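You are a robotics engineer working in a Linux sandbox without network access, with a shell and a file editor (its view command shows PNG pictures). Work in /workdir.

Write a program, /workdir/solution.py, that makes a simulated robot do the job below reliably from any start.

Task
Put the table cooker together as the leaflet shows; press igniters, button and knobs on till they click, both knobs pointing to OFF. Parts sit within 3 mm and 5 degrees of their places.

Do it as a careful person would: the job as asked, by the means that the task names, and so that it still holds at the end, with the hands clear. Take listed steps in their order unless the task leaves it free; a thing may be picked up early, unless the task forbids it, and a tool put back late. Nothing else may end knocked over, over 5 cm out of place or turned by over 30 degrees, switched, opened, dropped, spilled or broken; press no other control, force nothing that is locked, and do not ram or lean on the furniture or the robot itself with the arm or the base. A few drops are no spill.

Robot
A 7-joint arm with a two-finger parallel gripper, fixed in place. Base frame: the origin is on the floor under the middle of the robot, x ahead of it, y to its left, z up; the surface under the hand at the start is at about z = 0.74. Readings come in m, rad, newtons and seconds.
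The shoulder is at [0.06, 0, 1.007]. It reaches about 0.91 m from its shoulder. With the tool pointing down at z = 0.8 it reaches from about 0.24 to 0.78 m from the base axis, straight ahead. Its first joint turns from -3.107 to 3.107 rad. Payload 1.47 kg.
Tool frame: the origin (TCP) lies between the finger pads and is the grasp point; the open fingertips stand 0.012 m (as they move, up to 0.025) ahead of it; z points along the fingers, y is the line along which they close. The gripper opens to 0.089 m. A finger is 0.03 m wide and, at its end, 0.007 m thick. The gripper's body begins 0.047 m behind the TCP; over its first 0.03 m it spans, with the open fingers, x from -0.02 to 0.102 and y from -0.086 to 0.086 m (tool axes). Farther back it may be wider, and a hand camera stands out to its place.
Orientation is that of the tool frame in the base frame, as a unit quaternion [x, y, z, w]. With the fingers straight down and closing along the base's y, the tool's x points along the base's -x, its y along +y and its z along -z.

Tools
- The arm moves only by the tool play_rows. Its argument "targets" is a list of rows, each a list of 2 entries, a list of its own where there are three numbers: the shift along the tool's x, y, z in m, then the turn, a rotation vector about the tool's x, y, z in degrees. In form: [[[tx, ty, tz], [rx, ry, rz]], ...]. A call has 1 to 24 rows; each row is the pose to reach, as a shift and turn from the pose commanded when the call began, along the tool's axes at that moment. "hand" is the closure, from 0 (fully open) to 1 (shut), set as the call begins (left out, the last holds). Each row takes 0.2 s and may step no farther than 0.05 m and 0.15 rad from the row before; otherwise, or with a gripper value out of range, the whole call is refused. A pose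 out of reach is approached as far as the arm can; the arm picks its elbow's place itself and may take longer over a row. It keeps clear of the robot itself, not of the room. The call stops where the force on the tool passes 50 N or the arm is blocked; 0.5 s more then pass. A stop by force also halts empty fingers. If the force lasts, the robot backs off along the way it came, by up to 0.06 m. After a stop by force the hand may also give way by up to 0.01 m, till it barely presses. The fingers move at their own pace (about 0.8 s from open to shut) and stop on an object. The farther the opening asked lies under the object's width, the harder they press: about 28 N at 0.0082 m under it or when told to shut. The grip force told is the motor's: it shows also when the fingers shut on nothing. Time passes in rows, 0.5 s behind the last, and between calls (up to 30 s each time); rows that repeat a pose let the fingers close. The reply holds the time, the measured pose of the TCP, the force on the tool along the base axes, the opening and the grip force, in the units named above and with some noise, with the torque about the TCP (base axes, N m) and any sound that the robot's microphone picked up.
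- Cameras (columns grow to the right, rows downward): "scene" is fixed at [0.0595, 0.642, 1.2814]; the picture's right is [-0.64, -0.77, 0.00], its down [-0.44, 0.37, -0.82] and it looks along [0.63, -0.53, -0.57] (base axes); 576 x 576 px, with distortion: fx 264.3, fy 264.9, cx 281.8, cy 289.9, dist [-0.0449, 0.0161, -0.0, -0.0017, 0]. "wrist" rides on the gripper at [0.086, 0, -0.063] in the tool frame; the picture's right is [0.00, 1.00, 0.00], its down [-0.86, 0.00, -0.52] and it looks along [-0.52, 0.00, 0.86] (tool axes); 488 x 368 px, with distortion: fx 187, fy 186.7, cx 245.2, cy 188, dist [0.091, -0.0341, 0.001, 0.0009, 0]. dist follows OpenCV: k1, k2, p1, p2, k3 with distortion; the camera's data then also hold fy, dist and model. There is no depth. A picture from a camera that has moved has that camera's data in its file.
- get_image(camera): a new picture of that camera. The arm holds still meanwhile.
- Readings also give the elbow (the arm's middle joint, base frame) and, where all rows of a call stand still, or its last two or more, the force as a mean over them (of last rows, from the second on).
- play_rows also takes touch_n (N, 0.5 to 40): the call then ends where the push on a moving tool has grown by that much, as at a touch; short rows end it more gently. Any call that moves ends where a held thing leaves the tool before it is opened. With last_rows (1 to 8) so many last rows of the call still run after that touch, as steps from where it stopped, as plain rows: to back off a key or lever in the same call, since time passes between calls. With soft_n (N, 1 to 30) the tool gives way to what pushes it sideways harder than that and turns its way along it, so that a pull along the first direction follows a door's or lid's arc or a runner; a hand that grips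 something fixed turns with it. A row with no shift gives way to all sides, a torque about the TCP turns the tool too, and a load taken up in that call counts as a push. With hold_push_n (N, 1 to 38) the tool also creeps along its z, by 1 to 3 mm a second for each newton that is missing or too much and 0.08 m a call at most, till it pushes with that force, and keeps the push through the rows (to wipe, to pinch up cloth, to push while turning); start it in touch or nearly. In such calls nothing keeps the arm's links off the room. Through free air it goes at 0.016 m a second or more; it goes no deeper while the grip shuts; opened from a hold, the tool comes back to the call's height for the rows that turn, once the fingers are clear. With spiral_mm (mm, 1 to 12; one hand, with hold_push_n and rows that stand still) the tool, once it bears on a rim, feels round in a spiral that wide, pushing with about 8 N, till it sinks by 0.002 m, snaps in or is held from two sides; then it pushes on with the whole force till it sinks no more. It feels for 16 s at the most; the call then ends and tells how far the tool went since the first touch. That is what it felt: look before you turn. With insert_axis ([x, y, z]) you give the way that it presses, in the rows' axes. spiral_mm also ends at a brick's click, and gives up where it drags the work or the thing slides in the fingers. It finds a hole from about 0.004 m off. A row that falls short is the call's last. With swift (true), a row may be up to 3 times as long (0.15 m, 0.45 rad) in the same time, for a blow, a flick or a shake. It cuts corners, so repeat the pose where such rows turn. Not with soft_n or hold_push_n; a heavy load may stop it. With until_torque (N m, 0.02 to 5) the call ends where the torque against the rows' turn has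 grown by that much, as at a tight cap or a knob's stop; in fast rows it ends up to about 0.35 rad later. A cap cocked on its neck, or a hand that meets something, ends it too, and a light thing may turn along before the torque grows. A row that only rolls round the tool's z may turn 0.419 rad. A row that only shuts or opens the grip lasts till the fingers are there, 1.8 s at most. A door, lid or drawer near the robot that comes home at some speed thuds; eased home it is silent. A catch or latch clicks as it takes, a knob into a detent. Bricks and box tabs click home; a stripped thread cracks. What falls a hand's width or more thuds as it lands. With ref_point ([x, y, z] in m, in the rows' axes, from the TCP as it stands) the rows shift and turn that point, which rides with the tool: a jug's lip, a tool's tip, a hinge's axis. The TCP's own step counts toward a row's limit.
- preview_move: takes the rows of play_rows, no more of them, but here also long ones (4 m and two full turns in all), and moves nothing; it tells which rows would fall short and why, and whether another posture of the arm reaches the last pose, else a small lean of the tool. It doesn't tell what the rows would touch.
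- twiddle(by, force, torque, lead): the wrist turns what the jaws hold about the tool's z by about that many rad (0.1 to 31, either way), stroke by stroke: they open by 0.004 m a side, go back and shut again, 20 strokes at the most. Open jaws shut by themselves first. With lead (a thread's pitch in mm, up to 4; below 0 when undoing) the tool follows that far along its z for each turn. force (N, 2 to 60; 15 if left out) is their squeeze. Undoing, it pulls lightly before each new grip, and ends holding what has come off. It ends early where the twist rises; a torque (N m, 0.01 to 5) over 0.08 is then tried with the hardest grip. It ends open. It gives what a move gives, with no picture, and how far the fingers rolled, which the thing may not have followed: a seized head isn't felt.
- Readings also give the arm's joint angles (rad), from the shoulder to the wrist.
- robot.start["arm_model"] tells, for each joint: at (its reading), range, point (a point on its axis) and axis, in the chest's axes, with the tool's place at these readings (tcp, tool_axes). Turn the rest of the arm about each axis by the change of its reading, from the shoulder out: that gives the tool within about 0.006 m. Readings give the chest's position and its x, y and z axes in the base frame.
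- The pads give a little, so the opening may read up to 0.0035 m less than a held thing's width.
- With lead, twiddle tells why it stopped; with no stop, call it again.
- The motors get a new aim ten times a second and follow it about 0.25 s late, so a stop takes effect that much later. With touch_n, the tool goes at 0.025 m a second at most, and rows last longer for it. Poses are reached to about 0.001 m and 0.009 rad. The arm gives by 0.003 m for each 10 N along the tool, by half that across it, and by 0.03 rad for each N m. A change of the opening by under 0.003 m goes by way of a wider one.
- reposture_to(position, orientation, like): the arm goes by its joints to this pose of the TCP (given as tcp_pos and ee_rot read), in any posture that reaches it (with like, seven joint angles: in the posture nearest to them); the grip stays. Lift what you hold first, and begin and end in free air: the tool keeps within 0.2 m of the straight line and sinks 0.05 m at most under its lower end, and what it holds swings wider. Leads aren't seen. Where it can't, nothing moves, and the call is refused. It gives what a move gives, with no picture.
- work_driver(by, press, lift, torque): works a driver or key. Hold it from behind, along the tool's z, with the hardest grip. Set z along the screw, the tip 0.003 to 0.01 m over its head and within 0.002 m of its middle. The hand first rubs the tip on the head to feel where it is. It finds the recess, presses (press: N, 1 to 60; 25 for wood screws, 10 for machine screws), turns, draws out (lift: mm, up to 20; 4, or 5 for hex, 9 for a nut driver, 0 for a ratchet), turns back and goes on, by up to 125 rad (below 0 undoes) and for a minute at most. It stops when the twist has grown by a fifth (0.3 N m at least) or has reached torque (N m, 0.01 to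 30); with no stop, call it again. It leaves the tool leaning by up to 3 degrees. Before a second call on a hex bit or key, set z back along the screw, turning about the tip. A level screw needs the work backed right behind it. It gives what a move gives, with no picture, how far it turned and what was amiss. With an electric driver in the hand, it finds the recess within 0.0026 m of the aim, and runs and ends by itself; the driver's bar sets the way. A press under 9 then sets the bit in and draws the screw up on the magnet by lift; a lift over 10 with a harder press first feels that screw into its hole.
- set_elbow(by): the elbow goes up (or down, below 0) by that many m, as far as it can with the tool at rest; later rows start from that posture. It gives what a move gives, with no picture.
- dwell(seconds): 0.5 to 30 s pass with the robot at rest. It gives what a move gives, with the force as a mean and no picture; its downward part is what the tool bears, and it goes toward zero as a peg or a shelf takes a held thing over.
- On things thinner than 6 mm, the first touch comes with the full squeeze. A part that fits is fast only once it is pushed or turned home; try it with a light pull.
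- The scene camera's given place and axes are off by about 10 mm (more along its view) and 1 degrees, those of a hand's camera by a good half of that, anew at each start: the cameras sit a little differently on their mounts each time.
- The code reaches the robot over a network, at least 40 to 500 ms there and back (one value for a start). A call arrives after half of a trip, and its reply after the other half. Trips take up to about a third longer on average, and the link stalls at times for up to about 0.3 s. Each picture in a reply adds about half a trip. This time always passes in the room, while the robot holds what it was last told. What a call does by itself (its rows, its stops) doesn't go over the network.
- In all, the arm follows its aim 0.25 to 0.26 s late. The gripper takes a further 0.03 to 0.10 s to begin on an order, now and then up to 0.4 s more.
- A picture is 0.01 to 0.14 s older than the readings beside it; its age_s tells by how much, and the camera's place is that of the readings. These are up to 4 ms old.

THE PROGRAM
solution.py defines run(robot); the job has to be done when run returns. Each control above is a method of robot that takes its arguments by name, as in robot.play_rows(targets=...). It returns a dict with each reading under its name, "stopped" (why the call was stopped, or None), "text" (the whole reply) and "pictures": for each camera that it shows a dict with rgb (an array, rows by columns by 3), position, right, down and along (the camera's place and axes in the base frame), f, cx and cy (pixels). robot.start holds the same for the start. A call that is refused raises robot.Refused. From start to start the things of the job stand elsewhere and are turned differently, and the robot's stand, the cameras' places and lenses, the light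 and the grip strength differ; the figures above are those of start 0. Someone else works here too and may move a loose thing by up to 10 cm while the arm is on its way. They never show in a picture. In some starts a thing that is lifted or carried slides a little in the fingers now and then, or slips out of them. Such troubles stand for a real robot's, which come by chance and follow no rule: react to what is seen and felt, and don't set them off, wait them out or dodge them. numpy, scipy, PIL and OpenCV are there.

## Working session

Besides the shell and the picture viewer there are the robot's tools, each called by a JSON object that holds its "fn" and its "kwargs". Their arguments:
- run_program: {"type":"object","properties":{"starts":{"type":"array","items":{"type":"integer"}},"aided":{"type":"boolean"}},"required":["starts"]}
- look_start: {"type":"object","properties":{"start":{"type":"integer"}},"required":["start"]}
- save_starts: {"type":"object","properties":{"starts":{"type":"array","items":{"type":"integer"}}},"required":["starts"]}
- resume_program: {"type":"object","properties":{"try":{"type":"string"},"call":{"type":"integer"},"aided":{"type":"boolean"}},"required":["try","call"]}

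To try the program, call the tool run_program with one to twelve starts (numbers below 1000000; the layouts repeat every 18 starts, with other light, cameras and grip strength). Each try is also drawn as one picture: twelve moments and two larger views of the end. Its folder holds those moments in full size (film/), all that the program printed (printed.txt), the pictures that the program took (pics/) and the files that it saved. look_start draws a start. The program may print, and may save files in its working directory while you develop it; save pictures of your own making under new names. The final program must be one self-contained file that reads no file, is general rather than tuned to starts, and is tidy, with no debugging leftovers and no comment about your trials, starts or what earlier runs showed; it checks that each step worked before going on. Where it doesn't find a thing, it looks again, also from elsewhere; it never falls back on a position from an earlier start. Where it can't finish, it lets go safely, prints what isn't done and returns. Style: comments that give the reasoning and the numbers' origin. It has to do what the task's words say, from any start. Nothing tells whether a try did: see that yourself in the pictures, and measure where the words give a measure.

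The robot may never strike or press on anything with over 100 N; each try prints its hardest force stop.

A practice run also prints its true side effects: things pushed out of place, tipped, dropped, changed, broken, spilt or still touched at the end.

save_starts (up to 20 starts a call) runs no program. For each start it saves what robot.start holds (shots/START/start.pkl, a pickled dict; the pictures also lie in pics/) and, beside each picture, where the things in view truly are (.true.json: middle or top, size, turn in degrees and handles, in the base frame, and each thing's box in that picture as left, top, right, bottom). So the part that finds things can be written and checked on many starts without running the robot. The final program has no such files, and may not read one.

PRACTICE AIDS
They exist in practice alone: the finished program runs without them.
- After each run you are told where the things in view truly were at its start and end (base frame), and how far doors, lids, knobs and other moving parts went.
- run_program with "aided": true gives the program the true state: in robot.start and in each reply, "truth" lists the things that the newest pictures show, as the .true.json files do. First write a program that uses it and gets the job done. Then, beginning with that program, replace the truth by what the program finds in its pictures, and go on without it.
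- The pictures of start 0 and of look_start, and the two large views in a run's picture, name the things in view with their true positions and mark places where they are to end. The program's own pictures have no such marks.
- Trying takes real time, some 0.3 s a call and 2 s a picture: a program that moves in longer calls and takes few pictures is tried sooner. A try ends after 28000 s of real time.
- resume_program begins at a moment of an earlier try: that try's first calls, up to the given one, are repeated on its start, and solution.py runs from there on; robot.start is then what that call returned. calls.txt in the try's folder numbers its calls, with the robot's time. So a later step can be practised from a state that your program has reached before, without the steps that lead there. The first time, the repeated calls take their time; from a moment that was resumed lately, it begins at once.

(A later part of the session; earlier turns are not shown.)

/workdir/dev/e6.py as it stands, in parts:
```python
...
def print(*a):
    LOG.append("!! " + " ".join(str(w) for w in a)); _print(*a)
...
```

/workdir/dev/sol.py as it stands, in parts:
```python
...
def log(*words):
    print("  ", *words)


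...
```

View /workdir/runs/018_start62/film.png

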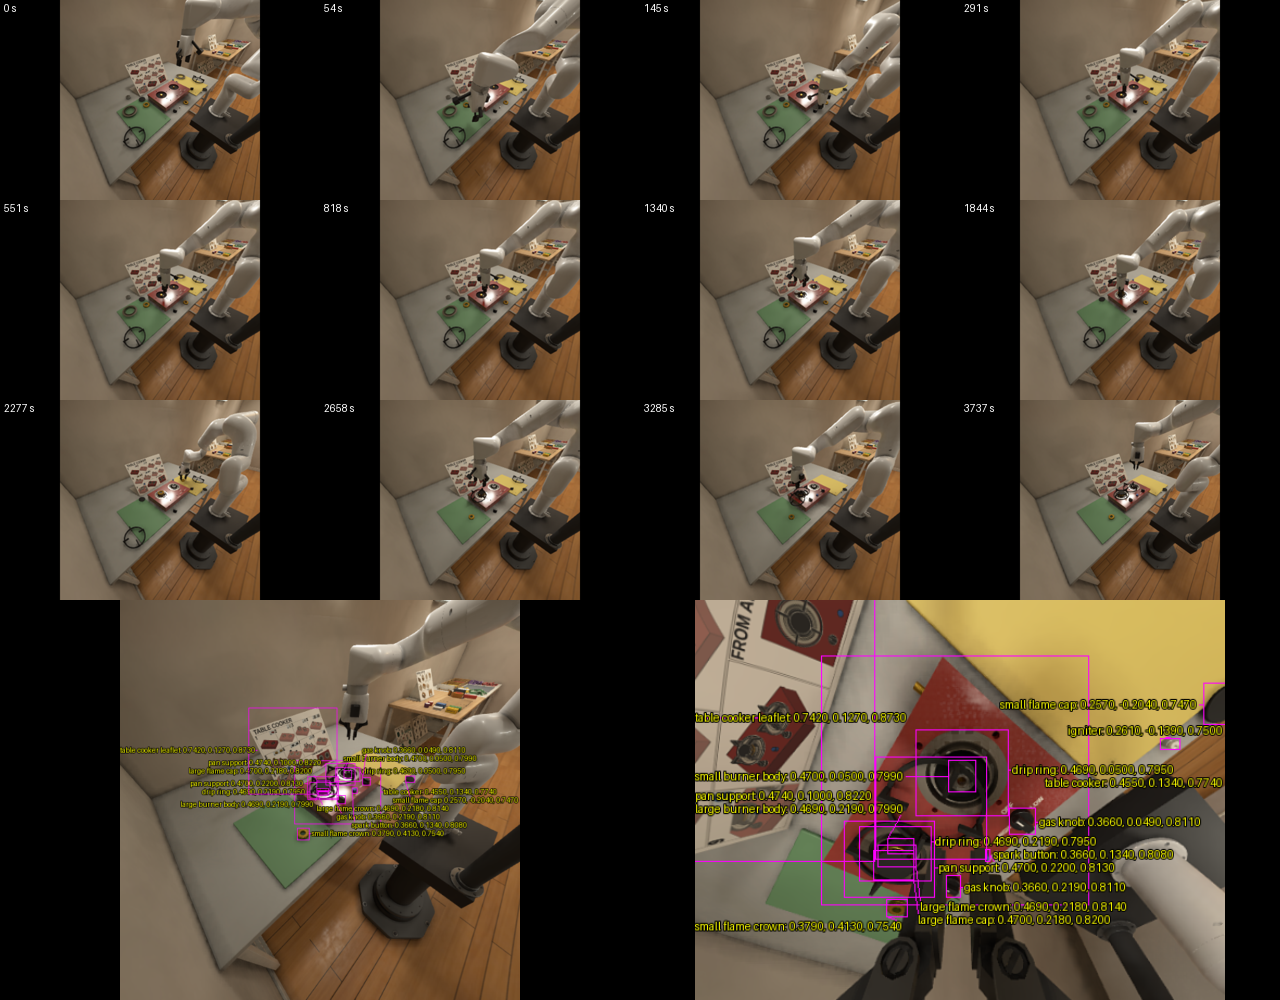

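```bash
cd /workdir/dev; cat src/g_parts.py; cat k12.py | head -60
```

```text
# ------------------------------------------------------------ finding the parts

PLAUSIBLE = 0.27  # a true part scores from 0.35 up, shadows and the table's rim mostly under 0.25


def best_views(views, point, screens, count):
    """The views that show the point nearest and most from above."""
    def nearness(view):
        return unit(view.camera.p - point)[2] / norm(view.camera.p - point)

    views = sorted(views, key=nearness, reverse=True)[:count + 3]
    merits = np.array([nearness(view) * view.sees(point + grid(0.012, 0.012, 0.024), screens).mean() for view in views])
    return [views[i] for i in np.argsort(-merits)[:count] if merits[i] > 0.45 * merits.max()]


def colour_match(kind, pose, views, table, screens):
    """How much of the part's face has the right colour, from 0 to 1; highlights may spoil half of it.
    The table around the part tells how deep a shadow lies on it."""
    around = pose(kind.shape.height / 2 * UP) + (kind.shape.radius + 7 * MM) * level(ALL_ROUND)
    around[:, 2] = table.heights(around, []) + MM
    matches = []
    for view in views:
        own, ground = (sample(view.shades, view.project(points))[view.sees(points, hiding) > 0] for points, hiding
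                       in ((kind.coloured(pose), screens), (around, [*screens, Body(kind.shape, pose)])))
        matches += list(table.likeness(own, kind.colour, table.light(ground)))
    return np.percentile(matches, 65) if matches else 0.0


def fallen_poses(kind, area, table, screens):
    """For each attitude in which a fallen part may rest, its origins and axes when it is let down on the
    points of the area's grid.  It stays tilted only on uneven ground; elsewhere the origin is not a number."""
    gap = norm(area[1, 0] - area[0, 0])
    rim = int(np.hypot(kind.shape.radius, kind.shape.height) / gap) + 1
    wider = np.pad(area, ((rim, rim), (rim, rim), (0, 0)), "reflect", reflect_type="odd")
    ground = table.heights(wider.reshape(-1, 3), screens).reshape(wider.shape[:2])
    size = 2 * int(kind.shape.radius / gap) + 3
    even = (ndimage.maximum_filter(ground, size) == ndimage.minimum_filter(ground, size))[rim:-rim, rim:-rim]
    steps = np.array([area[1, 0] - area[0, 0], area[0, 1] - area[0, 0]]).T / gap ** 2
    middle = kind.shape.height / 2 * UP
    for tilt, count in [(0, 1), (9, 6), (18, 10), (28, 12)] + [(42, 16), (58, 20), (74, 20), (90, 24)] * kind.small:
        for yaw in np.arange(count) * 2 * np.pi / count:
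            R = turn(tilt * DEG * level(yaw))
            # A disc on its edge may be wedged in a gap that the grid is too coarse for, so it counts as thinner.
            squeeze = [1, 1, 0.4 if kind.disc and tilt > 60 else 1]
            points, z = (kind.round_shape.surface - middle) * squeeze @ R.T, np.zeros(area.shape[:2])
            for (i, j), low in zip(np.round(points @ steps).astype(int) + rim, points[:, 2]):
                z = np.maximum(z, ground[i:i + z.shape[0], j:j + z.shape[1]] - low)
            z[even & (tilt % 90 > 0)] = np.nan
            origins = np.column_stack([area.reshape(-1, 3)[:, :2], z.ravel()]) - R @ middle
            yield origins, np.tile(R[:, 2], (len(origins), 1))


def edge_map(kind, origins, axes, tiles, table):
    """How well the edges fit a part of this kind at each of these origins and axes.  Within a tile,
    those with nearly the same axis and height share one outline."""
    scores = np.zeros(len(origins))
    keys = np.round(np.column_stack([axes[:, :2] / 0.09, (origins[:, 2] - table.z) / 0.03])) @ [1, 100, 10000]
    for members, views in tiles:
        for key in np.unique(keys[members][np.isfinite(keys[members])]):
            group = members[keys[members] == key]
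            R = align(UP, axes[group].mean(0))
            face = origins[group, None] + kind.coloured(Pose(R=R))[::len(kind.face) // 4]
            group = group[table.likeness(sample(views[0].shades, views[0].project(face)), kind.colour).max(1) > 0.12]
            if len(group):
                pose = Pose(origins[group].mean(0), R)
                match, seen = np.sum([edge_scores(kind.round_shape, pose, view, origins[group] - pose.p, (), 50)
                                      for view in views], 0)
                scores[group] = match / (seen + 0.4)
    return scores


def rests_flat(kind, pose, table, screens):
    """Whether the ground under the part's middle is the highest under it, and it rests on that ground.
    A pan support needs even ground under all of its feet."""
    middle = pose(kind.shape.height / 2 * UP)
    inner, outer = (table.heights(middle + r * level(ALL_ROUND), screens) for r in (0.35 * kind.foot, kind.foot + 2 * MM))
    lowest = pose(kind.shape.surface)[:, 2].min()
    return ((outer if kind is SUPPORT else inner).min() > max(inner.max(), outer.max()) - 0.1 * MM
            and abs(lowest - inner.max()) < 2.5 * MM and abs(wrap(pose.tilt, np.pi / 2)) < 3 * DEG)


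def laid_flat(kind, pose, table, screens):
    """A lying part's pose, made level and let down to the ground under its middle."""
    middle = pose(kind.shape.height / 2 * UP)
    middle[2] = table.heights(middle[None], screens)[0] + kind.shape.radius
    R = align(pose.axis, level(heading(pose.axis))) @ pose.R
    return Pose(middle - kind.shape.height / 2 * R[:, 2], R)


def fit_part(kind, pose, views, table, screens):
    """The part with its pose refined.  Its score tells how well the edges and the colour agree."""
    def refine(pose, flat):
        sway = 0.002 if flat or kind is IGNITER and not pose.lying else min(0.12, 3 * MM / kind.foot)
        spreads = [0.004, 0.004, 0.0002 if flat else 0.002, sway, sway, 0.1 if kind.period or pose.lying else 1e-5]
        return fit_pose(kind.shape, pose, views, spreads, (3, 2, 1.5, 1), screens)

    pose, shares = refine(pose, rests_flat(kind, pose, table, screens))
    if kind is KNOB and mark_contrast(pose, views) < 0:
        pose = Pose(pose.p, pose.R @ spin(np.pi))
    if pose.lying:
        flat = False
        if abs(pose.tilt - np.pi / 2) < 20 * DEG:
            # An igniter's axis is only 5 mm over the ground, and pictures may tell its height no better.
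            level_fit = refine(laid_flat(kind, pose, table, screens), True)
            flat = level_fit[1][:, 0].mean() > shares[:, 0].mean() - (0.2 if kind is IGNITER else 0.05)
            pose, shares = level_fit if flat else (pose, shares)
        # A round part's outline is much the same from both ends; its marks tell which is the top.
        other = refine(Pose(pose((kind.barrel.z0 + kind.barrel.z1) * UP), pose.R @ turn([np.pi, 0, 0])), flat)
        if (groove_contrast(pose, views) if kind is IGNITER else port_contrast(kind, pose, views) if kind in CROWNS
                else shares[:, 0].mean() - other[1][:, 0].mean()) < 0:
            pose, shares = other
    share = shares[:, 0] @ shares[:, 1] / (shares[:, 1].sum() + 0.2)
    return Part(kind, pose, views, share * colour_match(kind, pose, views, table, screens) ** 0.5)


def line_contrast(line, aside, views):
    """How much brighter a line of points shows than its neighbours to both sides, summed over the views."""
    total = 0.0
    for view in views:
        middle, left, right = (sample(view.shades, view.project(line + k * aside))[:, 0].mean() for k in (0, 1, -1))
        total += (middle - (left + right) / 2) * view.sees(line).min()
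    return total


def mark_contrast(pose, views):
    """How much better a white line shows on the half of the knob's bar along its x than on the other."""
    line = np.linspace([4, 0, 20.6], [12, 0, 20.6], 9) * MM
    return sum(half * line_contrast(pose(line * [half, 1, 1]), 3.5 * MM * pose.R[:, 1], views) for half in SIDES)


def groove_contrast(pose, views):
    """How much better the dark groove round a lying igniter shows 11.2 mm from its foot than as far from its top."""
    total = 0.0
    for view in views:
        across = unit(np.cross(pose.axis, view.camera.p - pose.p))
        arc = 5.1 * MM * level(spread(-0.5, 0.5, 0.25))[:, :2] @ [np.cross(across, pose.axis), across]
        for sign, z in ((-1, 11.2), (1, 6.6)):
            total += sign * line_contrast(pose(z * MM * UP) + arc, 2 * MM * pose.axis, [view])
    return total


def port_contrast(kind, pose, views):
    """How much rougher a flame crown's rim shows near its top, where the ports are cut, than near its foot."""
    total = 0.0
    for view in views:
        arc = kind.barrel.r1 * level(heading(pose.local(view.camera.p)) + spread(-0.7, 0.7, 0.04))
        for sign, z in ((1, 9.3), (-1, 2.6)):
            shades = sample(view.shades, view.project(pose(arc + z * MM * UP)))[:, 0]
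            total += sign * np.abs(shades - ndimage.gaussian_filter1d(shades, 2)).mean() * view.sees(pose(arc)).min()
    return total


def sightings(kinds, views, table, area, screens, spare=3, fallen=False):
    """Likely parts of these kinds on the area's grid, the best first.  None of them run into each other.
    They stand on the table or on a board; if fallen, they may lie on anything and in any way."""
    points = area.reshape(-1, 3)
    vacant = np.arange(len(points))
    if not fallen:
        vacant = vacant[np.all([body.shape.distance(body.pose.local(points)) > 0.003 for body in table.fixtures], 0)]
    tops = np.column_stack([points[:, :2], table.heights(points, [table.cooker]) + 0.015])
    keys = np.floor(points[vacant, :2] / 0.06) @ [1, 100]
    tiles = [vacant[keys == key] for key in np.unique(keys)]
    tiles = [(members, best_views(views, tops[members].mean(0), table.fixtures, 2 + fallen)) for members in tiles]
    found = []
    for kind in kinds:
        peaks = []
        for origins, axes in fallen_poses(kind, area, table, screens) if fallen else [table.resting(points, kind.foot)]:
            scores = edge_map(kind, origins, axes, [tile for tile in tiles if tile[1]], table)
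            best = (scores == ndimage.maximum_filter(scores.reshape(area.shape[:2]), 7).ravel()) & (scores > 0.12)
            peaks += zip(scores[best], origins[best], axes[best])
        # The kinds come by size.  What clearly is a larger part is not searched for smaller ones.
        taken = screens + [part for part in found if part.score > 0.4 and part.shape.radius > 1.5 * kind.shape.radius]
        hopefuls = []
        for score, origin, axis in sorted(peaks, key=lambda peak: -peak[0]):
            part = Part(kind, Pose(origin, align(UP, axis)))
            if len(hopefuls) < 20 + 20 * fallen and (fallen or not any(part.overlaps(other) for other in taken)):
                part.views = best_views(views, part.middle, table.fixtures, 4)
                if part.views:
                    part.score = score * colour_match(kind, part.pose, part.views, table, screens) ** 0.5
                    hopefuls.append(part)
        for part in sorted(hopefuls, key=lambda part: -part.score)[:kind.count + spare]:
            if kind.period:
                turns = turns_about(part.pose.axis, kind.period / 2 / DEG, 4 if kind is SUPPORT else 12)
                part.pose = best_match(kind.shape, part.pose, part.views, grid(2 * MM, 2 * MM, MM), turns, screens)[0]
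            found.append(fit_part(kind, part.pose, part.views, table, screens))
    chosen = []
    for part in sorted(found, key=lambda part: -part.score):
        if part.score > PLAUSIBLE and not any(part.overlaps(other) for other in ([] if fallen else screens) + chosen):
            chosen.append(part)
    return chosen
from data import *
np.set_printoptions(precision=2,suppress=True,linewidth=200)
d,mount,views,table,T=setup('/workdir/runs/017_start60')
seats=leaflet_steps()
for seat in seats:
    p=Part(seat.kind,table.cooker.pose@seat.pose); p.seat=seat; seat.part=p; table.parts.append(p)
for si,Vs in ((9,(views[153:156],views[156:159])),(8,(views[150:153],))):
  seat=seats[si]; kind=seat.kind; goal=seat.part.pose; screens=table.screens(seat.part)
  for V in Vs:
    for sway in (0.002,0.05):
        pose,s=fit_pose(kind.shape,goal,V,[0.002,0.002,0.0002,sway,sway,1e-5],(2,1.5,1),screens)
        print(seat.name,sway,goal.local(pose.p)/MM,round(pose.tilt/DEG,1),s[:,0])
```

```bash
cd /workdir/dev; cat src/b_models.py | sed -n 60,193p; cat data.py
```

```text
              lines=outline([(175, 130, 8), (-175, 130, 8), (-175, -130, 8), (175, -130, 8), (175, 130, 8)]), gap=8)


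def gripper_shape(width):
    """The hand in the tool frame, as boxes around what the scene camera shows of it."""
    tip, half = fingertip(width) / MM, width / 2 / MM
    solids = [Box(-30, 30, -53, 53, -72, -100), Box(-38, 38, -50, 50, -100, -175),
              Box(70, 104, -20, 20, -47, -95), Box(30, 80, -7, 7, -80, -130)]
    for s in SIDES:
        solids += [Box(-15, 15, s * half, s * (half + 7), tip, tip - 19),
                   Box(-15.5, 15.5, s * half, s * (half + 13), tip - 19, tip - 44),
                   Box(-20, 20, s * max(half - 12, 0), s * (half + 24), tip - 44, tip - 58),
                   Box(-20, 20, 0, s * (half + 42), tip - 58, tip - 100)]
    return Shape(solids)


def drip_ring():
    return Shape([Tube(35.4, 37.6, 0, 12.7), Tube(37.6, 46, 0, 2), Tube(45.9, 46.5, 0, 10.5), Tube(45.9, 57.8, 10.5, 12.5)],
                 [(35.4, 0), (35.4, 12.7), (37.6, 12.7), (45.9, 12.5), (57.8, 12.2)], gap=5)


def pan_support():
    solids, lines = [Tube(60.5, 66.2, 8.5, 13)], []
    for a in QUARTERS:
        solids += [Box(34, 67, -2.8, 2.8, 31.6, 41, spin(a)), Box(61, 67, -2.8, 2.8, 13, 31.6, spin(a)),
                   Tube(0, 2.5, 0, 8.5, FOOT_CIRCLE * level(a)[:2])]
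        lines += plate([(61, 13), (61, 31.6), (34, 31.6), (34, 41), (67, 41), (67, 13)], 2.8, spin(a))
    return Shape(solids, [(60.5, 8.5), (60.5, 13), (66.2, 8.5), (66.2, 13)], lines, gap=5)


def gas_knob():
    bar = plate([(-14.7, 8.2), (-14.7, 20.6), (14.7, 20.6), (14.7, 8.2)], 5.6)
    bar += [outline([(x, -5.6, 20.6), (x, 5.6, 20.6)])[0] for x in (-14.7, 14.7)]
    return Shape([Tube(0, 15.7, 0, 8.2), Box(-14.7, 14.7, -5.6, 5.6, 8.2, 20.6)], [(15.7, 0), (15.7, 8.2)], bar)


# Colours against the bare table's in the same light, as logarithms of green, red : green and green : blue,
# each with its spreads.
WHITE = (0.33, 0, 0), (0.2, 0.1, 0.12)
METAL = (0.05, 0.02, 0.03), (0.45, 0.1, 0.14)
BRASS = (0.03, 0.2, 0.87), (0.7, 0.2, 0.42)
BLACK = (-1.0, 0, 0.03), (0.4, 0.12, 0.2)
BLUE = (-0.2, -0.36, -0.45), (0.4, 0.2, 0.2)
BOARD_COLOURS = ((-0.15, -0.25, 0.22), (0.6, 0.1, 0.1)), ((0.3, 0.05, 0.48), (0.6, 0.12, 0.14))
GROUNDS = np.array([(0, 0, 0)] + [colour[0] for colour in BOARD_COLOURS])
LIGHT = -0.8, 0.15  # from deep in the hand's shadow to the brightest part of the table

ALL_ROUND = np.arange(24) * 15 * DEG


class Pinch:
    """A way to take a part: the pads close along one of the headings on a spot of this width.  The spot lies
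    at height z, and by aside (along the closing line, across it) off the part's axis.  The fingers' lowest
    corner goes one of the depths below the spot; the first is the best."""

    def __init__(self, width, z, depths, headings=ALL_ROUND, aside=(0, 0), cost=0.0):
        self.width, self.depths, self.headings, self.cost = width * MM, np.array(depths) * MM, headings, cost
        self.spot = np.array([*aside, z]) * MM


class Kind:
    """A sort of part.  It stands on its frame's origin with z up, on a foot of this radius.  Its colour
    shows on the circle face (r, z).  Unless it is round, it looks the same after a turn by period."""

    def __init__(self, name, count, shape, colour, face, foot, pinches, period=0):
        self.name, self.count, self.shape, self.colour, self.pinches = name, count, shape, colour, pinches
        self.face, self.foot, self.period = circle(*np.array(face) * MM, 0.02)[0], foot * MM, period
        self.round_shape = Shape([s for s in shape.solids if isinstance(s, Tube)], shape.circles, gap=shape.gap / MM)
        self.barrel = max(self.round_shape.solids, key=lambda tube: tube.r1)  # its widest stretch
        self.small = bool(shape.radius < 0.04)                   # it may come to rest at any tilt
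        self.disc = self.small and bool(shape.height < shape.radius)

    def coloured(self, pose):
        """Points that show its colour at this pose."""
        if pose.lying:
            top = 0.75 * self.barrel.r1 * unit(pose.R[2] * [1, 1, 0])
            return pose(top + np.outer(np.linspace(self.barrel.z0, self.barrel.z1, 8)[1:-1], UP))
        return pose(self.face)


def burner_body(size, r, neck):
    shape = Shape([Tube(0, r, 0, 21.5), Tube(5.6, neck, 21.5, 27)],
                  [(r, 0.3), (r, 21.5), (neck, 21.5), (neck - 0.7, 27), (5.6, 27)])
    return Kind(f"{size} burner body", 1, shape, METAL, ((r + neck) / 2, 21.5), r, [Pinch(2 * r, 19.5, (6, 9, 4))])


def flame_crown(size, r, bore):
    shape = Shape([Tube(bore, r, 0, 11.9)], [(r, 0.1), (r, 11.7), (bore, 11.9), (bore, 0)])
    return Kind(f"{size} flame crown", 1, shape, BRASS, (bore + 3.5, 11.9), r - 1, [Pinch(2 * r, 9, (6, 7.3, 4.5))])


def flame_cap(size, r, spigot):
    shape = Shape([Tube(0, spigot, 0, 7), Tube(0, r, 7, 10.4)], [(r - 0.1, 7), (r + 0.1, 10.4)])
    return Kind(f"{size} flame cap", 1, shape, BLACK, (0.75 * r, 10.4), spigot, [Pinch(2 * r, 8.8, (4, 5.5, 7))])


IGNITER = Kind("igniter", 2, Shape([Tube(0, 5.1, 0, 17.8), Tube(0, 0.8, 17.8, 21)], [(5.1, 0.2), (5.1, 17.8)], gap=1.5),
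               WHITE, (2.8, 17.8), 5.1, [Pinch(10.2, 15.5, (7, 9, 5))])
# The ring is wider than the jaws: one finger goes into its hole, the other outside of its flange.
RING = Kind("drip ring", 2, drip_ring(), METAL, (52, 12.5), 46, [Pinch(25.5, 11.5, (5, 7, 9.8), aside=(45, 0))])
BODIES = burner_body("large", 20.9, 13.8), burner_body("small", 17, 9.8)
CROWNS = flame_crown("large", 28, 14.5), flame_crown("small", 22, 10.5)
CAPS = flame_cap("large", 28.8, 13.5), flame_cap("small", 22.8, 9.5)
SUPPORT = Kind("pan support", 2, pan_support(), BLACK, (63.3, 13), 63.5,
               [Pinch(5.6, 37, (9, 12, 6), QUARTERS, aside=(0, 50))], np.pi / 2)
# A knob's white mark points along its x.  It is taken across its bar, or else by the bar's ends.
KNOB = Kind("gas knob", 2, gas_knob(), BLACK, (11, 10), 15.7,
            [Pinch(11.2, 18, (7.5, 6, 4.5), QUARTERS[1::2]), Pinch(29.4, 18, (7.5, 6), QUARTERS[::2], cost=0.35)], np.pi)
BUTTON = Kind("spark button", 1, Shape([Tube(0, 9.7, 0, 14)], [(9.7, 0.6), (9.7, 14)], gap=2),
              BLUE, (5, 14), 9.7, [Pinch(19.8, 11.5, (7.5, 9, 5))])
KINDS = (SUPPORT, RING, *CROWNS, *CAPS, *BODIES, KNOB, BUTTON, IGNITER)


class Seat:
    """A part's place in the cooker's frame.  If it misses its hole, it comes to rest higher by entry."""

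    def __init__(self, kind, x, side, z, entry, clicks=False):
        self.kind, self.entry, self.clicks = kind, entry * MM, clicks
        self.part, self.attempts, self.tried = None, 0, []  # what sits here; the tool's poses in the attempts
        self.pose = Pose(np.array([x, side * WELL_Y, z]) * MM)
        self.name = {1: "left ", 0: "", -1: "right "}[side if kind.count > 1 else 0] + kind.name
        # OFF is printed behind each knob, along the cooker's x.
        self.yaws = {KNOB: [0.0], SUPPORT: QUARTERS}.get(kind, ALL_ROUND)


def leaflet_steps():
    """The leaflet's steps 2 to 9 in their order; the large burner is the left one."""
    def pair(kinds, x, z, entry, clicks=False):
        return [Seat(kind, x, side, z, entry, clicks) for kind, side in zip(kinds, SIDES)]

    return (pair([IGNITER] * 2, PIN_X, FLOOR, 9, clicks=True) + pair([RING] * 2, WELL_X, -11, 11)
            + pair(BODIES, WELL_X, FLOOR, 15) + pair(CROWNS, WELL_X, 8, 5.5) + pair(CAPS, WELL_X, 14, 6)
            + pair([SUPPORT] * 2, WELL_X, -7.5, 7.5) + pair([KNOB] * 2, STEM_X, 0, 8, clicks=True)
            + [Seat(BUTTON, STEM_X, 0, 0, 8, clicks=True)])
from sol import *
import pickle, glob, os, time
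def runs():
    return {int(d.split('start')[1]):d for d in sorted(glob.glob('/workdir/runs/00[67]_start*'))}
def merged_truth(d):
    out=[]
    for T in [d['start'].get('truth') or []]+[t for _,t in d['truth']]:
        for t in T:
            if not any(o['name']==t['name'] and norm(np.array(o['centre'])-t['centre'])<0.003 for o in out): out.append(t)
    return out
def load(folder):
    d=pickle.load(open(folder+'/rec.pkl','rb')); mount=Mount(d['start'])
    views=[View(r['picture'],mount,r['reply']) if r['wrist'] else View(r['picture']) for r in d['rec']]
    first=[View(d['start']['pictures']['scene']),View(d['start']['pictures']['wrist'],mount,d['start'])]
    cache=folder+'/cal.pkl'
    if os.path.exists(cache): mount.reported,mount.bias,mount.error,cooker=pickle.load(open(cache,'rb'))
    else:
        cooker=calibrate(mount,[v for v in views if v.mount][:6],spot_cooker(first,0.8)[0]); pickle.dump((mount.reported,mount.bias,mount.error,cooker),open(cache,'wb'))
    for v in views+first: v.update()
    return d,mount,first,views,cooker,merged_truth(d) if 'truth' in d else []
def setup(folder):
    d,mount,first,views,cooker,T=load(folder)
    table=Table(); table.cooker=Body(COOKER,cooker); table.frame=cooker; table.z=cooker.p[2]-COOKER_HEIGHT
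    cache=folder+'/tab.pkl'
    if os.path.exists(cache): L,table.grey,B=pickle.load(open(cache,'rb'))
    else:
        table.leaflet=Body(LEAFLET,spot_leaflet(first+views[:6],cooker)); fit_leaflet(views[:15],table); L=table.leaflet.pose
        table.grey=table_grey(views[6:15],table); B=[b.pose for b in find_boards(views[6:15],table)]
        pickle.dump((L,table.grey,B),open(cache,'wb'))
    table.leaflet=Body(LEAFLET,L); table.boards=[Body(BOARD,b) for b in B]
    return d,mount,views,table,T
```

```bash
cd /workdir/runs; cat > /tmp/seatstat.py <<'E'
import glob,re,collections,numpy as np,sys
S=collections.defaultdict(list); Tt=collections.defaultdict(list)
for f in sorted(glob.glob(sys.argv[1]+'/log.txt')):
    cur=None; rev=False; lastt=None
    for l in open(f):
        m=re.search(r'\] ((?:left |right |large |small )?[a-z ]+?) (direct|halt) R',l)
        if m: cur=m.group(1).replace('left ','').replace('right ',''); rev=False
        m=re.search(r'\] review (.*) \d',l)
        if m: cur=m.group(1).replace('left ','').replace('right ',''); rev=True
        m=re.search(r'\] touch (\S+) drop (\S+)',l)
        if m: lastt=float(m.group(1))-float(m.group(2))
        m=re.search(r'\] spiral \[\s*\S+\s+\S+\s+(\S+?)\s*\]',l)
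        if m: lastt=None
        m=re.search(r'\] seated \[.*?\] \[.*?\] \[(.*?)\]',l)
        if m:
            v=[float(x) for x in m.group(1).split()]
            S[cur,rev].append((v[0],f[:12]))
            if not rev and lastt is not None: Tt[cur].append((lastt,v[0],f[:12]))
            lastt=None
for k in sorted(S):
    v=sorted(S[k]); a=np.array([x[0] for x in v])
    print(k,len(a),np.round(np.percentile(a,[5,25,50,95]),2),[(x[0],x[1][1:3]+x[1][9:]) for x in v[:5]])
for k in Tt:
    v=sorted(Tt[k],reverse=True); print(k,np.round(np.percentile([x[0] for x in v],[5,50,95]),1),[(round(x[0],1),x[1],x[2][1:3]+x[2][9:]) for x in v[:5]])
E
python3 /tmp/seatstat.py '01[2-8]_*'
```

```text
('drip ring', False) 59 [0.55 0.78 0.84 0.91] [(0.41, '1765/'), (0.41, '1765/'), (0.48, '1755/'), (0.56, '1756/'), (0.59, '1859/')]
('drip ring', True) 119 [0.44 0.59 0.72 0.88] [(0.39, '1755/'), (0.42, '1755/'), (0.42, '1756/'), (0.42, '1756/'), (0.43, '1756/')]
('gas knob', False) 45 [0.61 0.64 0.69 0.77] [(0.55, '1649/'), (0.57, '1213/'), (0.61, '1760/'), (0.61, '1861/'), (0.62, '1863/')]
('igniter', False) 58 [0.59 0.74 0.84 0.92] [(0.51, '1211/'), (0.54, '1756/'), (0.58, '1756/'), (0.59, '1650/'), (0.59, '1861/')]
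('large burner body', False) 28 [0.45 0.64 0.71 0.88] [(0.33, '1862/'), (0.41, '1862/'), (0.52, '1861/'), (0.57, '1650/'), (0.57, '1756/')]
('large burner body', True) 11 [0.32 0.42 0.66 0.8 ] [(0.32, '1862/'), (0.32, '1862/'), (0.32, '1862/'), (0.51, '1756/'), (0.61, '1855/')]
('large flame cap', False) 26 [0.52 0.65 0.68 0.79] [(0.5, '1756/'), (0.51, '1217/'), (0.57, '1855/'), (0.6, '1861/'), (0.61, '128/l')]
('large flame cap', True) 36 [0.5  0.57 0.6  0.69] [(0.46, '1861/'), (0.49, '1862/'), (0.5, '1861/'), (0.53, '1861/'), (0.55, '1756/')]
('large flame crown', False) 29 [0.25 0.52 0.62 0.72] [(0.19, '1214/'), (0.24, '1214/'), (0.26, '1862/'), (0.29, '1326/'), (0.49, '1756/')]
('large flame crown', True) 7 [0.59 0.6  0.61 0.63] [(0.59, '1756/'), (0.6, '1861/'), (0.61, '1755/'), (0.61, '1855/'), (0.61, '1863/')]
('pan support', False) 52 [0.27 0.68 0.72 0.86] [(0.18, '1862/'), (0.24, '1862/'), (0.26, '1861/'), (0.27, '1862/'), (0.56, '1861/')]
('pan support', True) 47 [0.16 0.7  0.74 0.8 ] [(0.08, '1861/'), (0.11, '1861/'), (0.15, '1862/'), (0.18, '1862/'), (0.63, '1755/')]
('small burner body', False) 27 [0.65 0.74 0.82 0.91] [(0.61, '1756/'), (0.65, '1855/'), (0.66, '1861/'), (0.67, '1650/'), (0.69, '1755/')]
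('small burner body', True) 17 [0.68 0.77 0.8  0.85] [(0.66, '1862/'), (0.68, '1650/'), (0.75, '1755/'), (0.77, '1862/'), (0.77, '1865/')]
('small flame cap', False) 25 [0.4  0.61 0.67 0.76] [(0.32, '1757/'), (0.37, '1755/'), (0.51, '1861/'), (0.54, '128/l'), (0.56, '1326/')]
('small flame cap', True) 33 [0.48 0.54 0.59 0.7 ] [(0.46, '1861/'), (0.47, '1861/'), (0.49, '1861/'), (0.51, '1755/'), (0.51, '1755/')]
('small flame crown', False) 24 [0.53 0.61 0.64 0.74] [(0.52, '1855/'), (0.52, '1861/'), (0.58, '1756/'), (0.6, '1755/'), (0.61, '1213/')]
('small flame crown', True) 5 [0.69 0.69 0.7  0.75] [(0.69, '1756/'), (0.69, '1757/'), (0.7, '1865/'), (0.72, '1758/'), (0.76, '1855/')]
('spark button', False) 20 [0.76 0.78 0.82 0.87] [(0.74, '1859/'), (0.76, '1642/'), (0.77, '1215/'), (0.77, '129/l'), (0.77, '1863/')]
igniter [-0.5  0.   3.7] [(4.6, 0.88, '1323/'), (4.1, 0.73, '1214/'), (3.6, 0.93, '121/l'), (3.3, 0.61, '1861/'), (1.1, 0.88, '128/l')]
drip ring [-0.9  0.1  1.1] [(2.2, 0.48, '1755/'), (1.4, 0.9, '1323/'), (1.3, 0.91, '129/l'), (1.1, 0.79, '1755/'), (0.9, 0.91, '1865/')]
large burner body [-1.3  0.3  8.8] [(10.5, 0.63, '1855/'), (9.5, 0.33, '1862/'), (7.3, 0.75, '1326/'), (6.6, 0.41, '1862/'), (5.1, 0.66, '1755/')]
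small burner body [-0.2  0.6  4. ] [(4.7, 0.83, '1765/'), (4.3, 0.74, '1214/'), (1.6, 0.66, '1861/'), (1.2, 0.74, '1213/'), (1.0, 0.95, '1758/')]
large flame crown [0.1 0.6 0.9] [(1.0, 0.49, '1756/'), (0.9, 0.6, '1755/'), (0.8, 0.69, '1757/'), (0.7, 0.67, '1212/'), (0.7, 0.62, '1865/')]
small flame crown [-0.2  0.2  1. ] [(1.1, 0.65, '1760/'), (1.1, 0.62, '1757/'), (0.6, 0.64, '1863/'), (0.5, 0.7, '1765/'), (0.5, 0.68, '128/l')]
large flame cap [-1.1 -0.4  0.6] [(1.2, 0.66, '1863/'), (0.6, 0.75, '1758/'), (0.4, 0.8, '1323/'), (0.4, 0.75, '1862/'), (0.3, 0.79, '125/l')]
small flame cap [-0.8  0.   0.7] [(0.7, 0.74, '129/l'), (0.7, 0.73, '1215/'), (0.7, 0.54, '128/l'), (0.6, 0.75, '1642/'), (0.6, 0.69, '1760/')]
pan support [0.2 0.5 1.2] [(3.8, 0.74, '1765/'), (3.5, 0.71, '1862/'), (1.3, 0.68, '1215/'), (0.9, 0.7, '121/l'), (0.9, 0.67, '1755/')]
gas knob [0.1 0.8 3.3] [(5.3, 0.73, '1862/'), (3.3, 0.62, '1863/'), (2.7, 0.63, '1756/'), (2.3, 0.64, '1859/'), (1.6, 0.71, '1758/')]
spark button [-0.2  0.4  1.6] [(2.0, 0.79, '1855/'), (1.1, 0.85, '1757/'), (0.7, 0.85, '1865/'), (0.6, 0.84, '1862/'), (0.5, 0.74, '1859/')]
```

```bash
cd /workdir/runs; grep -n "large burner body direct" -A8 018_start62/log.txt | head -24 | cut -c1-160; cat /tmp/q.py; python3 /tmp/q.py 018_start62 "large burner body" 55 115 | head -30
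```

```text
114:[241 p58 t1262] large burner body direct R 0.82 tilt 0 lean 20 20 roll 0.1 0.8 [0.47  0.219 0.786]
115-[243 p59 t1270] hover [-0.2  0.4  0.1] 0 0.59 0.62 3
116-[249 p59 t1281] grip 41.7 41.8 [ 0.  -0.2 -0.7] [0.9, -0.1, -0.7]
117-[254 p60 t1289] DROP large burner body [40. 19.  0.] [([0.511, 0.237, 0.815], 0)]
118-!! large burner body: dropped on purpose
119-[254 p60 t1289] lost at [0.511 0.238 0.829] 0.0577
120-[261 p63 t1304] fallen [([0.511, 0.237, 0.815], 2, -13, np.float64(0.65))]
121-[268 p66 t1349] cooker [ 0.2 -0.   0. ] [[0.88 0.6 ]]
122-[268 p66 t1349] review left drip ring 3
--
124:[268 p66 t1349] large burner body direct R 0.56 tilt 2 lean 2 0 roll -0.0 -0.0 [0.47  0.219 0.786]
125-[270 p67 t1359] hover [ 0.   0.1 -0.3] 2 0.65 0.65 3
126-[274 p67 t1367] grip 42.1 41.8 [ 0.  -0.1  0. ] [0.2, -0.1, -0.1]
127-[278 p68 t1372] in hand [0.72 0.57] [ 0.3  0.1 -0.5] [-0.7  2.   0. ] 0.9
128-[278 p68 t1372] cooker [-0.2  0.2  0. ] [[0.67 0.49]]
129-[282 p68 t1378] over [ 0.2  0.  -0.2] [0.1 0.3 0.2]
130-[283 p68 t1380] touch 8.6 drop 2.0 False
131-[288 p69 t1386] seated [-0.9 -0.1 -0. ] [-0. -0.  0.] [0.41 0.34 0.46] 
132-[288 p69 t1386] small burner body direct R 0.54 tilt 0 lean 0 0 roll 0.1 0.1 [0.47  0.049 0.786]
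--
189:[430 p101 t1684] large burner body direct R 0.52 tilt 12 lean 6 10 roll -0.5 -0.0 [0.47  0.219 0.786]
190-[432 p102 t1718] hover [ 0.5  0.  -0.1] 12 0.65 0.63 3
191-[437 p102 t1728] grip 41.9 41.8 [ 0.1 -0.5 -0.5] [0.1, 0.0, -0.1]
192-[441 p103 t1734] in hand [0.72 0.55] [ 0.4  0.2 -0.3] [0.2 1.1 0. ] 0.6
import pickle,numpy as np,sys
d=pickle.load(open('/workdir/runs/'+sys.argv[1]+'/rec.pkl','rb'))
seen=set(); a,b=int(sys.argv[3]),int(sys.argv[4]); out={}
for n,T in d['truth']:
    if a<=n<=b:
        out[n]=[(t['centre'],t['tilt']) for t in T if t['name']==sys.argv[2]] or out.get(n)
last=None
for n,v in out.items():
    if v and v!=last: print(n,v); last=v
55 [([0.701, 0.423, 0.753], 0)]
59 [([0.511, 0.237, 0.815], 0)]
67 [([0.471, 0.218, 0.837], 2)]
68 [([0.472, 0.221, 0.806], 12)]
71 [([0.472, 0.22, 0.806], 12)]
74 [([0.472, 0.221, 0.806], 12)]
84 [([0.472, 0.22, 0.806], 12)]
102 [([0.47, 0.219, 0.836], 1)]
103 [([0.472, 0.22, 0.806], 12)]
111 [([0.472, 0.22, 0.805], 11)]
```

```bash
cd /workdir/runs; for r in 012_start14 013_start26 017_start57 017_start55; do echo == $r; grep -n -E "(large flame crown|small flame cap) direct" -A14 $r/log.txt | grep -E "direct|touch|seated|spiral|!!" | cut -c1-150 | head -24; done
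```

```text
== 012_start14
54:[198 p42 t318] large flame crown direct R 0.84 tilt 0 lean 30 30 roll -0.1 -0.1 [0.47  0.219 0.808]
62-[214 p44 t342] touch 4.3 drop 0.0 False
63-[215 p44 t346] spiral [-18.   14.1 -12. ] False stopped in row 4: it sank and bears again, or is held from t
64-[219 p45 t350] seated [-0.6  0.8  0. ] [-0.2  1.   0. ] [0.24 0.19] 
65-[225 p48 t361] seated [-0. -0.  0.] [-0.3  1.5  0. ] [0.19 0.19] 
67-!! large flame crown: it doesn't sit in its place
68-!! No loose large flame crown is known; looking over the table again.
70:[271 p69 t457] large flame crown direct R 0.43 tilt 13 lean 13 0 roll 0.6 -0.0 [0.47  0.219 0.808]
76-[291 p73 t512] touch 11.3 drop 0.0 False
81-[300 p74 t522] touch 12.4 drop 0.0 False
91:[321 p78 t555] large flame crown direct R 0.5 tilt 0 lean 0 0 roll -0.0 -0.0 [0.475 0.216 0.808]
97-[340 p80 t579] touch 10.4 drop 0.0 False
102-[349 p81 t588] touch 12.3 drop 0.0 False
112:[370 p85 t621] large flame crown direct R 0.5 tilt 0 lean 0 0 roll 0.5 -0.0 [0.475 0.216 0.808]
118-[391 p87 t647] touch 11.5 drop 0.0 False
123-[400 p88 t656] touch 12.2 drop 0.0 False
133:[421 p92 t689] large flame crown direct R 0.5 tilt 0 lean 0 0 roll -0.6 -0.0 [0.475 0.216 0.808]
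139-[438 p94 t714] touch 11.6 drop 0.0 False
144-[447 p95 t723] touch 12.6 drop 0.0 False
154:[468 p99 t756] large flame crown direct R 0.5 tilt 0 lean 0 0 roll -1.1 -0.0 [0.475 0.216 0.808]
160-[483 p101 t782] touch 11.4 drop 0.0 False
165-[492 p102 t791] touch 13.2 drop 0.0 False
175:[513 p106 t824] large flame crown direct R 0.5 tilt 0 lean 0 0 roll 1.5 -0.0 [0.475 0.216 0.808]
181-[529 p108 t846] touch 12.1 drop 0.0 False
== 013_start26
52:[185 p39 t373] large flame crown direct R 0.62 tilt 0 lean 0 0 roll -0.1 -0.0 [0.47  0.219 0.807]
58-[202 p41 t404] touch 5.1 drop 0.0 False
59-[203 p41 t421] spiral [-2.  -0.6  0. ] False None
60-[208 p42 t428] seated [-1.8 -1.1  0.1] [-3.   6.1  0. ] [0.62 0.62] 
61-[214 p45 t439] seated [-1.7 -1.1  0.1] [-0.7  0.9  0. ] [0.29 0.59] 
62-[214 p45 t439] small flame crown direct R 0.31 tilt 0 lean 0 0 roll 0.1 0.1 [0.47  0.049 0.807]
79:[256 p51 t512] small flame cap direct R 0.33 tilt 0 lean 30 30 roll -0.6 0.1 [0.47  0.049 0.813]
85-[273 p53 t544] touch 1.0 drop 1.0 False
86-[277 p54 t548] seated [-1.5  0.2  0. ] [ 1.8  1.1 -0. ] [0.56 0.65] 
87-[277 p54 t548] left pan support direct R 0.68 tilt 6 lean 6 0 roll -0.3 0.6 [0.47  0.219 0.792]
93-[294 p56 t581] touch 0.5 drop 0.0 False
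== 017_start57
81:[280 p63 t606] large flame crown direct R 0.62 tilt 0 lean 0 0 roll 0.1 0.1 [0.283 0.452 0.807]
85-!! large flame crown: dropped on purpose
90-[308 p71 t683] seated [ 0.7 -0.3  0.4] [-0.4 -0.1 -0. ] [0.85 0.86] 
92-[308 p71 t683] seated [-0.7 -0.2 -0. ] [-0.1  0.8  0. ] [0.72 0.72] 
93:[308 p71 t683] large flame crown direct R 0.54 tilt 17 lean 17 0 roll -0.7 0.1 [0.283 0.452 0.807]
99-[331 p73 t722] touch 0.8 drop 0.0 False
100-[335 p74 t726] seated [ 1.1 -1.8  0. ] [-2.6  1.5 -0. ] [0.69 0.68] 
101-[335 p74 t726] small flame crown direct R 0.61 tilt 0 lean 0 0 roll -0.1 -0.0 [0.403 0.331 0.807]
105-!! small flame crown: dropped on purpose
129:[412 p88 t879] small flame cap direct R 0.33 tilt 0 lean 0 0 roll -0.0 -0.0 [0.403 0.331 0.813]
133-!! small flame cap: dropped on purpose
138-[438 p96 t956] seated [-0.8 -0.4  0.3] [-0.3 -0.1 -0. ] [0.89 0.88] 
141-[438 p96 t956] seated [1.5 0.3 0.1] [ 0.7 -0.5 -0. ] [0.69 0.68] 
142:[438 p96 t956] small flame cap direct R 0.47 tilt 9 lean 1 10 roll -0.6 -0.0 [0.403 0.331 0.813]
148-[458 p98 t989] touch 6.8 drop 2.0 False
149-[459 p98 t1007] spiral [ 1.6 -2.5  0.7] False None
150-[464 p99 t1013] seated [ 1.8 -2.   0. ] [-0.7  0.8  0. ] [0.32 0.59] 
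151-[464 p99 t1013] left pan support direct R 0.63 tilt 5 lean 5 0 roll -0.3 0.4 [0.283 0.452 0.792]
155-!! left pan support: dropped on purpose
== 017_start55
72:[241 p63 t556] large flame crown direct R 0.78 tilt 0 lean 10 10 roll 0.0 -0.0 [0.527 0.126 0.807]
76-!! large flame crown: dropped on purpose
81-[270 p71 t639] seated [-0.2 -0.2  0.2] [-0.2  0.2 -0. ] [0.65 0.65] 
83-[270 p71 t639] seated [-0.1 -0.9  0. ] [-0.2  0.7 -0. ] [0.66 0.67] 
84:[270 p71 t639] large flame crown direct R 0.58 tilt 14 lean 14 0 roll 0.0 -0.0 [0.527 0.126 0.807]
90-[287 p73 t669] touch 0.9 drop 0.0 False
91-[291 p74 t672] seated [0.1 0.5 0. ] [-0.6  1.5 -0. ] [0.6 0.6] 
92-[291 p74 t672] small flame crown direct R 0.51 tilt 0 lean 0 0 roll 0.0 -0.1 [ 0.53  -0.044  0.807]
96-!! small flame crown: dropped on purpose
134:[390 p96 t900] small flame cap direct R 0.63 tilt 0 lean 0 0 roll 0.1 -0.1 [ 0.53  -0.044  0.813]
140-[407 p98 t929] touch 6.0 drop 2.0 False
141-[408 p98 t933] spiral [-1.  -2.   0.1] False stopped in row 4: it sank and bears again, or is held from t
142-[412 p99 t937] seated [-2.7 -0.8  0. ] [ 0.   1.3 -0. ] [0.37 0.68] 
143-[412 p99 t937] left pan support direct R 0.57 tilt 5 lean 5 0 roll -0.1 0.2 [0.527 0.126 0.792]
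146-!! left pan support: there is no clear way for the arm
148-[428 p100 t970] left pan support direct R 0.52 tilt 5 lean 5 0 roll 0.4 0.2 [0.527 0.126 0.792]
```

```bash
cd /workdir/dev; cat src/c_camera.py | sed -n 95,263p
```

```text
        mask = np.ones(self.rgb.shape[:2], np.uint8)
        for solid in self.hand.solids if self.mount else ():
            X = self.mount.camera.local(solid.surface(10 * MM))
            X = X[X[:, 2] > 0.3 * norm(X)]
            if len(X):
                cv2.fillConvexPoly(mask, cv2.convexHull(self.lens(X).round().astype(np.int32)), 0)
        return cv2.erode(mask, np.ones((5, 5), np.uint8), borderValue=0).astype(np.float32)

    @cached_property
    def colour(self):
        return self.rgb.astype(np.float32)

    @cached_property
    def shades(self):
        """Logarithms of green, red : green and green : blue.  A shadow or a colour cast only shifts them."""
        r, g, b = np.moveaxis(np.log(cv2.GaussianBlur(self.colour, (0, 0), 0.6) + 6), 2, 0)
        return np.stack([g, r - g, g - b], -1)

    @cached_property
    def tone(self):
        """Square roots of the colours, scaled to 255: an edge in a shadow then counts nearly as much."""
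        return cv2.GaussianBlur(16 * np.sqrt(self.colour + 4), (0, 0), 0.6)

    @cached_property
    def gradients(self):
        return [cv2.Scharr(self.tone, cv2.CV_32F, *axis, scale=1 / 32) for axis in ((1, 0), (0, 1))]

    @cached_property
    def grain(self):
        """The gradient that counts as no edge: most of a picture is smooth, so its median is noise."""
        gx, gy = self.gradients
        return max(1.2, 2 * float(np.median(np.sqrt((gx * gx + gy * gy).sum(2)))))

    @cached_property
    def field(self):
        """Edge directions as vectors at twice their angle, so that the sign of the contrast drops out;
        they reach length 1 on any clear edge, and are widened to forgive a pixel of misfit."""
        gx, gy = self.gradients
        tensor = np.stack([(gx * gx - gy * gy).sum(2), (2 * gx * gy).sum(2), (gx * gx + gy * gy).sum(2)], -1)
        tensor = cv2.GaussianBlur(tensor, (0, 0), 0.7)
        return tensor[..., :2] / (tensor[..., 2:] + (2.5 * self.grain) ** 2)

    @cached_property
    def redness(self):
        """0 to 1.  The enamel has twice as much red as green and about as much blue as green;
        wood, brass and the yellow board all lack blue."""
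        r, g, b = np.moveaxis(cv2.GaussianBlur(self.colour, (0, 0), 0.8) + 8, 2, 0)
        return np.clip((np.log(r / g) - 0.8 * np.abs(np.log(g / b)) - 0.12) / 0.3, 0, 1)


# ------------------------------------------------------------- edge fitting

def seen_edges(shape, pose, view, screens):
    """The edge points of a shape at this pose that the view can see, and their tangents (shape's frame)."""
    points, tangents = shape.edges(pose.local(view.camera.p))
    world = pose(points)
    keep = view.within(view.project(world))
    for screen in [*screens, *([Body(view.hand, view.tool)] if view.mount else [])]:
        keep &= ~screen.hides(world, view.camera.p)
    return points[keep], tangents[keep], keep.mean() if len(keep) else 0.0


def image_normals(view, in_camera, points, tangents):
    pixels = view.lens(in_camera(points))
    along = unit(view.lens(in_camera(points + 0.2 * MM * tangents)) - pixels)
    return pixels, along[:, ::-1] * [1, -1]


def find_edges(view, pixels, normals, reach):
    """For each pixel, the offset along its normal to the best edge within reach, and whether there is one."""
    steps = np.arange(-np.ceil(2 * reach) - 2, np.ceil(2 * reach) + 3) / 2
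    profile = sample(view.tone, pixels[:, None] + steps[:, None] * normals[:, None], cv2.INTER_CUBIC)
    slope, steps = norm(profile[:, 2:] - profile[:, :-2]), steps[1:-1]
    before, peak, after = slope[:, :-2], slope[:, 1:-1], slope[:, 2:]
    merit = np.sqrt(peak) * np.exp(-0.5 * (steps[1:-1] / reach) ** 2) * ((peak >= before) & (peak >= after))
    best = np.arange(len(pixels)), merit.argmax(1)
    before, peak, after = before[best], peak[best], after[best]
    offsets = steps[1:-1][best[1]] + 0.25 * (before - after) / np.minimum(before - 2 * peak + after, -1e-6)
    field = sample(view.field, pixels + np.clip(offsets, -reach, reach)[:, None] * normals)
    parallel = (unit(field) * doubled(normals)).sum(1) > 0.6  # within 27 degrees
    return offsets, (merit[best] > 0) & (peak > 1.5 * view.grain) & parallel


def doubled(normals):
    return np.stack([normals[:, 0] ** 2 - normals[:, 1] ** 2, 2 * normals[:, 0] * normals[:, 1]], -1)


def fit_edges(shape, views, model, spreads, reaches, screens=()):
    """Fits the parameters x of model(x, view) -> (shape's pose, camera's pose) to the edges in the views.

    x starts at 0 and is held there by the spreads (its standard deviations).  The edges are searched anew
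    within each of the reaches (pixels).  Returns x and, for each view, the share of the visible edge
    points that lie on an edge of the picture and the share of the edges that is visible.
    """
    spreads = np.asarray(spreads, float)
    x = np.zeros(len(spreads))

    def in_camera(x, view):
        pose, camera = model(x, view)
        return camera.inverse() @ pose

    for reach in (*reaches, None):
        found, shares = [], []
        for view in views:
            relative = in_camera(x, view)
            points, tangents, visible = seen_edges(shape, view.camera @ relative, view, screens)
            pixels, normals = image_normals(view, relative, points, tangents)
            offsets, good = find_edges(view, pixels, normals, reach or 1.0)
            found.append((view, points[good], (pixels + offsets[:, None] * normals)[good], normals[good]))
            shares.append(((good & (np.abs(offsets) < 0.75)).sum() / (len(good) + 2), visible))
        if reach is None:
            return x, np.array(shares)

        def misfit(x):
            return np.concatenate([((view.lens(in_camera(x, view)(points)) - pixels) * normals).sum(1)
                                   for view, points, pixels, normals in found])

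        errors = misfit(x)
        slopes = np.column_stack([(misfit(x + step) - errors) / 0.01 for step in np.diag(0.01 * spreads)])
        step = np.zeros(len(x))
        for _ in range(4):  # Cauchy weights, so that the edges of other things hardly pull
            weighted = slopes.T / (1 + ((errors + slopes @ step) / (0.3 * reach)) ** 2)
            step = -np.linalg.solve(weighted @ slopes + np.eye(len(x)), weighted @ errors + x / spreads)
        x = x + step * spreads


def fit_pose(shape, pose, views, spreads, reaches, screens=()):
    """Fits the pose of a thing at rest."""
    x, shares = fit_edges(shape, views, lambda x, view: (pose.varied(x), view.camera), spreads, reaches, screens)
    return pose.varied(x), shares


def edge_scores(shape, pose, view, shifts, screens=(), count=90):
    """How well the edges match (about 0 in clutter, up to 1) at each small shift of the pose, and the
    share of them that is in sight.  The outline is projected once and slid over the picture."""
    points, tangents = shape.edges(pose.local(view.camera.p))
    some = np.linspace(0, len(points) - 1, min(count, len(points))).astype(int)
    points, tangents = points[some], tangents[some]
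    clear = np.ones(len(points), bool)
    for screen in screens if len(points) else ():
        clear &= ~screen.hides(pose(points), view.camera.p)
    pixels, normals = image_normals(view, view.camera.inverse() @ pose, points[clear], tangents[clear])
    slopes = (view.project(pose(points[clear]) + MM * np.eye(3)[:, None]) - pixels) / MM
    pixels = pixels + np.tensordot(shifts, slopes, 1)
    free = sample(view.free, pixels, cv2.INTER_NEAREST)
    match = (sample(view.field, pixels) * doubled(normals)).sum(2)
    return (match * free).sum(1) / max(len(points), 1), free.sum(1) / max(len(points), 1)


def best_match(shape, pose, views, shifts, turns=np.zeros((1, 3)), screens=()):
    """The pose with the best match of the edges among these shifts and turns (base axes), and its score."""
    shifts, best = shifts.reshape(-1, 3), (-np.inf, pose)
    middle = pose(shape.bounds[1][2] / 2 * UP)
    for vector in turns:
        turned = Pose(middle + turn(vector) @ (pose.p - middle), turn(vector) @ pose.R)
        match, seen = np.sum([edge_scores(shape, turned, view, shifts, screens, 160) for view in views], 0)
        scores = match / np.maximum(seen, 0.4)
        if scores.max() > best[0]:
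            best = scores.max(), turned.shifted(shifts[scores.argmax()])
    return best[::-1]


def turns_about(axis, span, gap):
    return spread(-span * DEG, span * DEG, gap * DEG)[:, None] * axis


def grid(half_x, half_y, gap):
    x, y = np.meshgrid(spread(-half_x, half_x, gap), spread(-half_y, half_y, gap), indexing="ij")
    return np.stack([x, y, 0 * x], -1)
```

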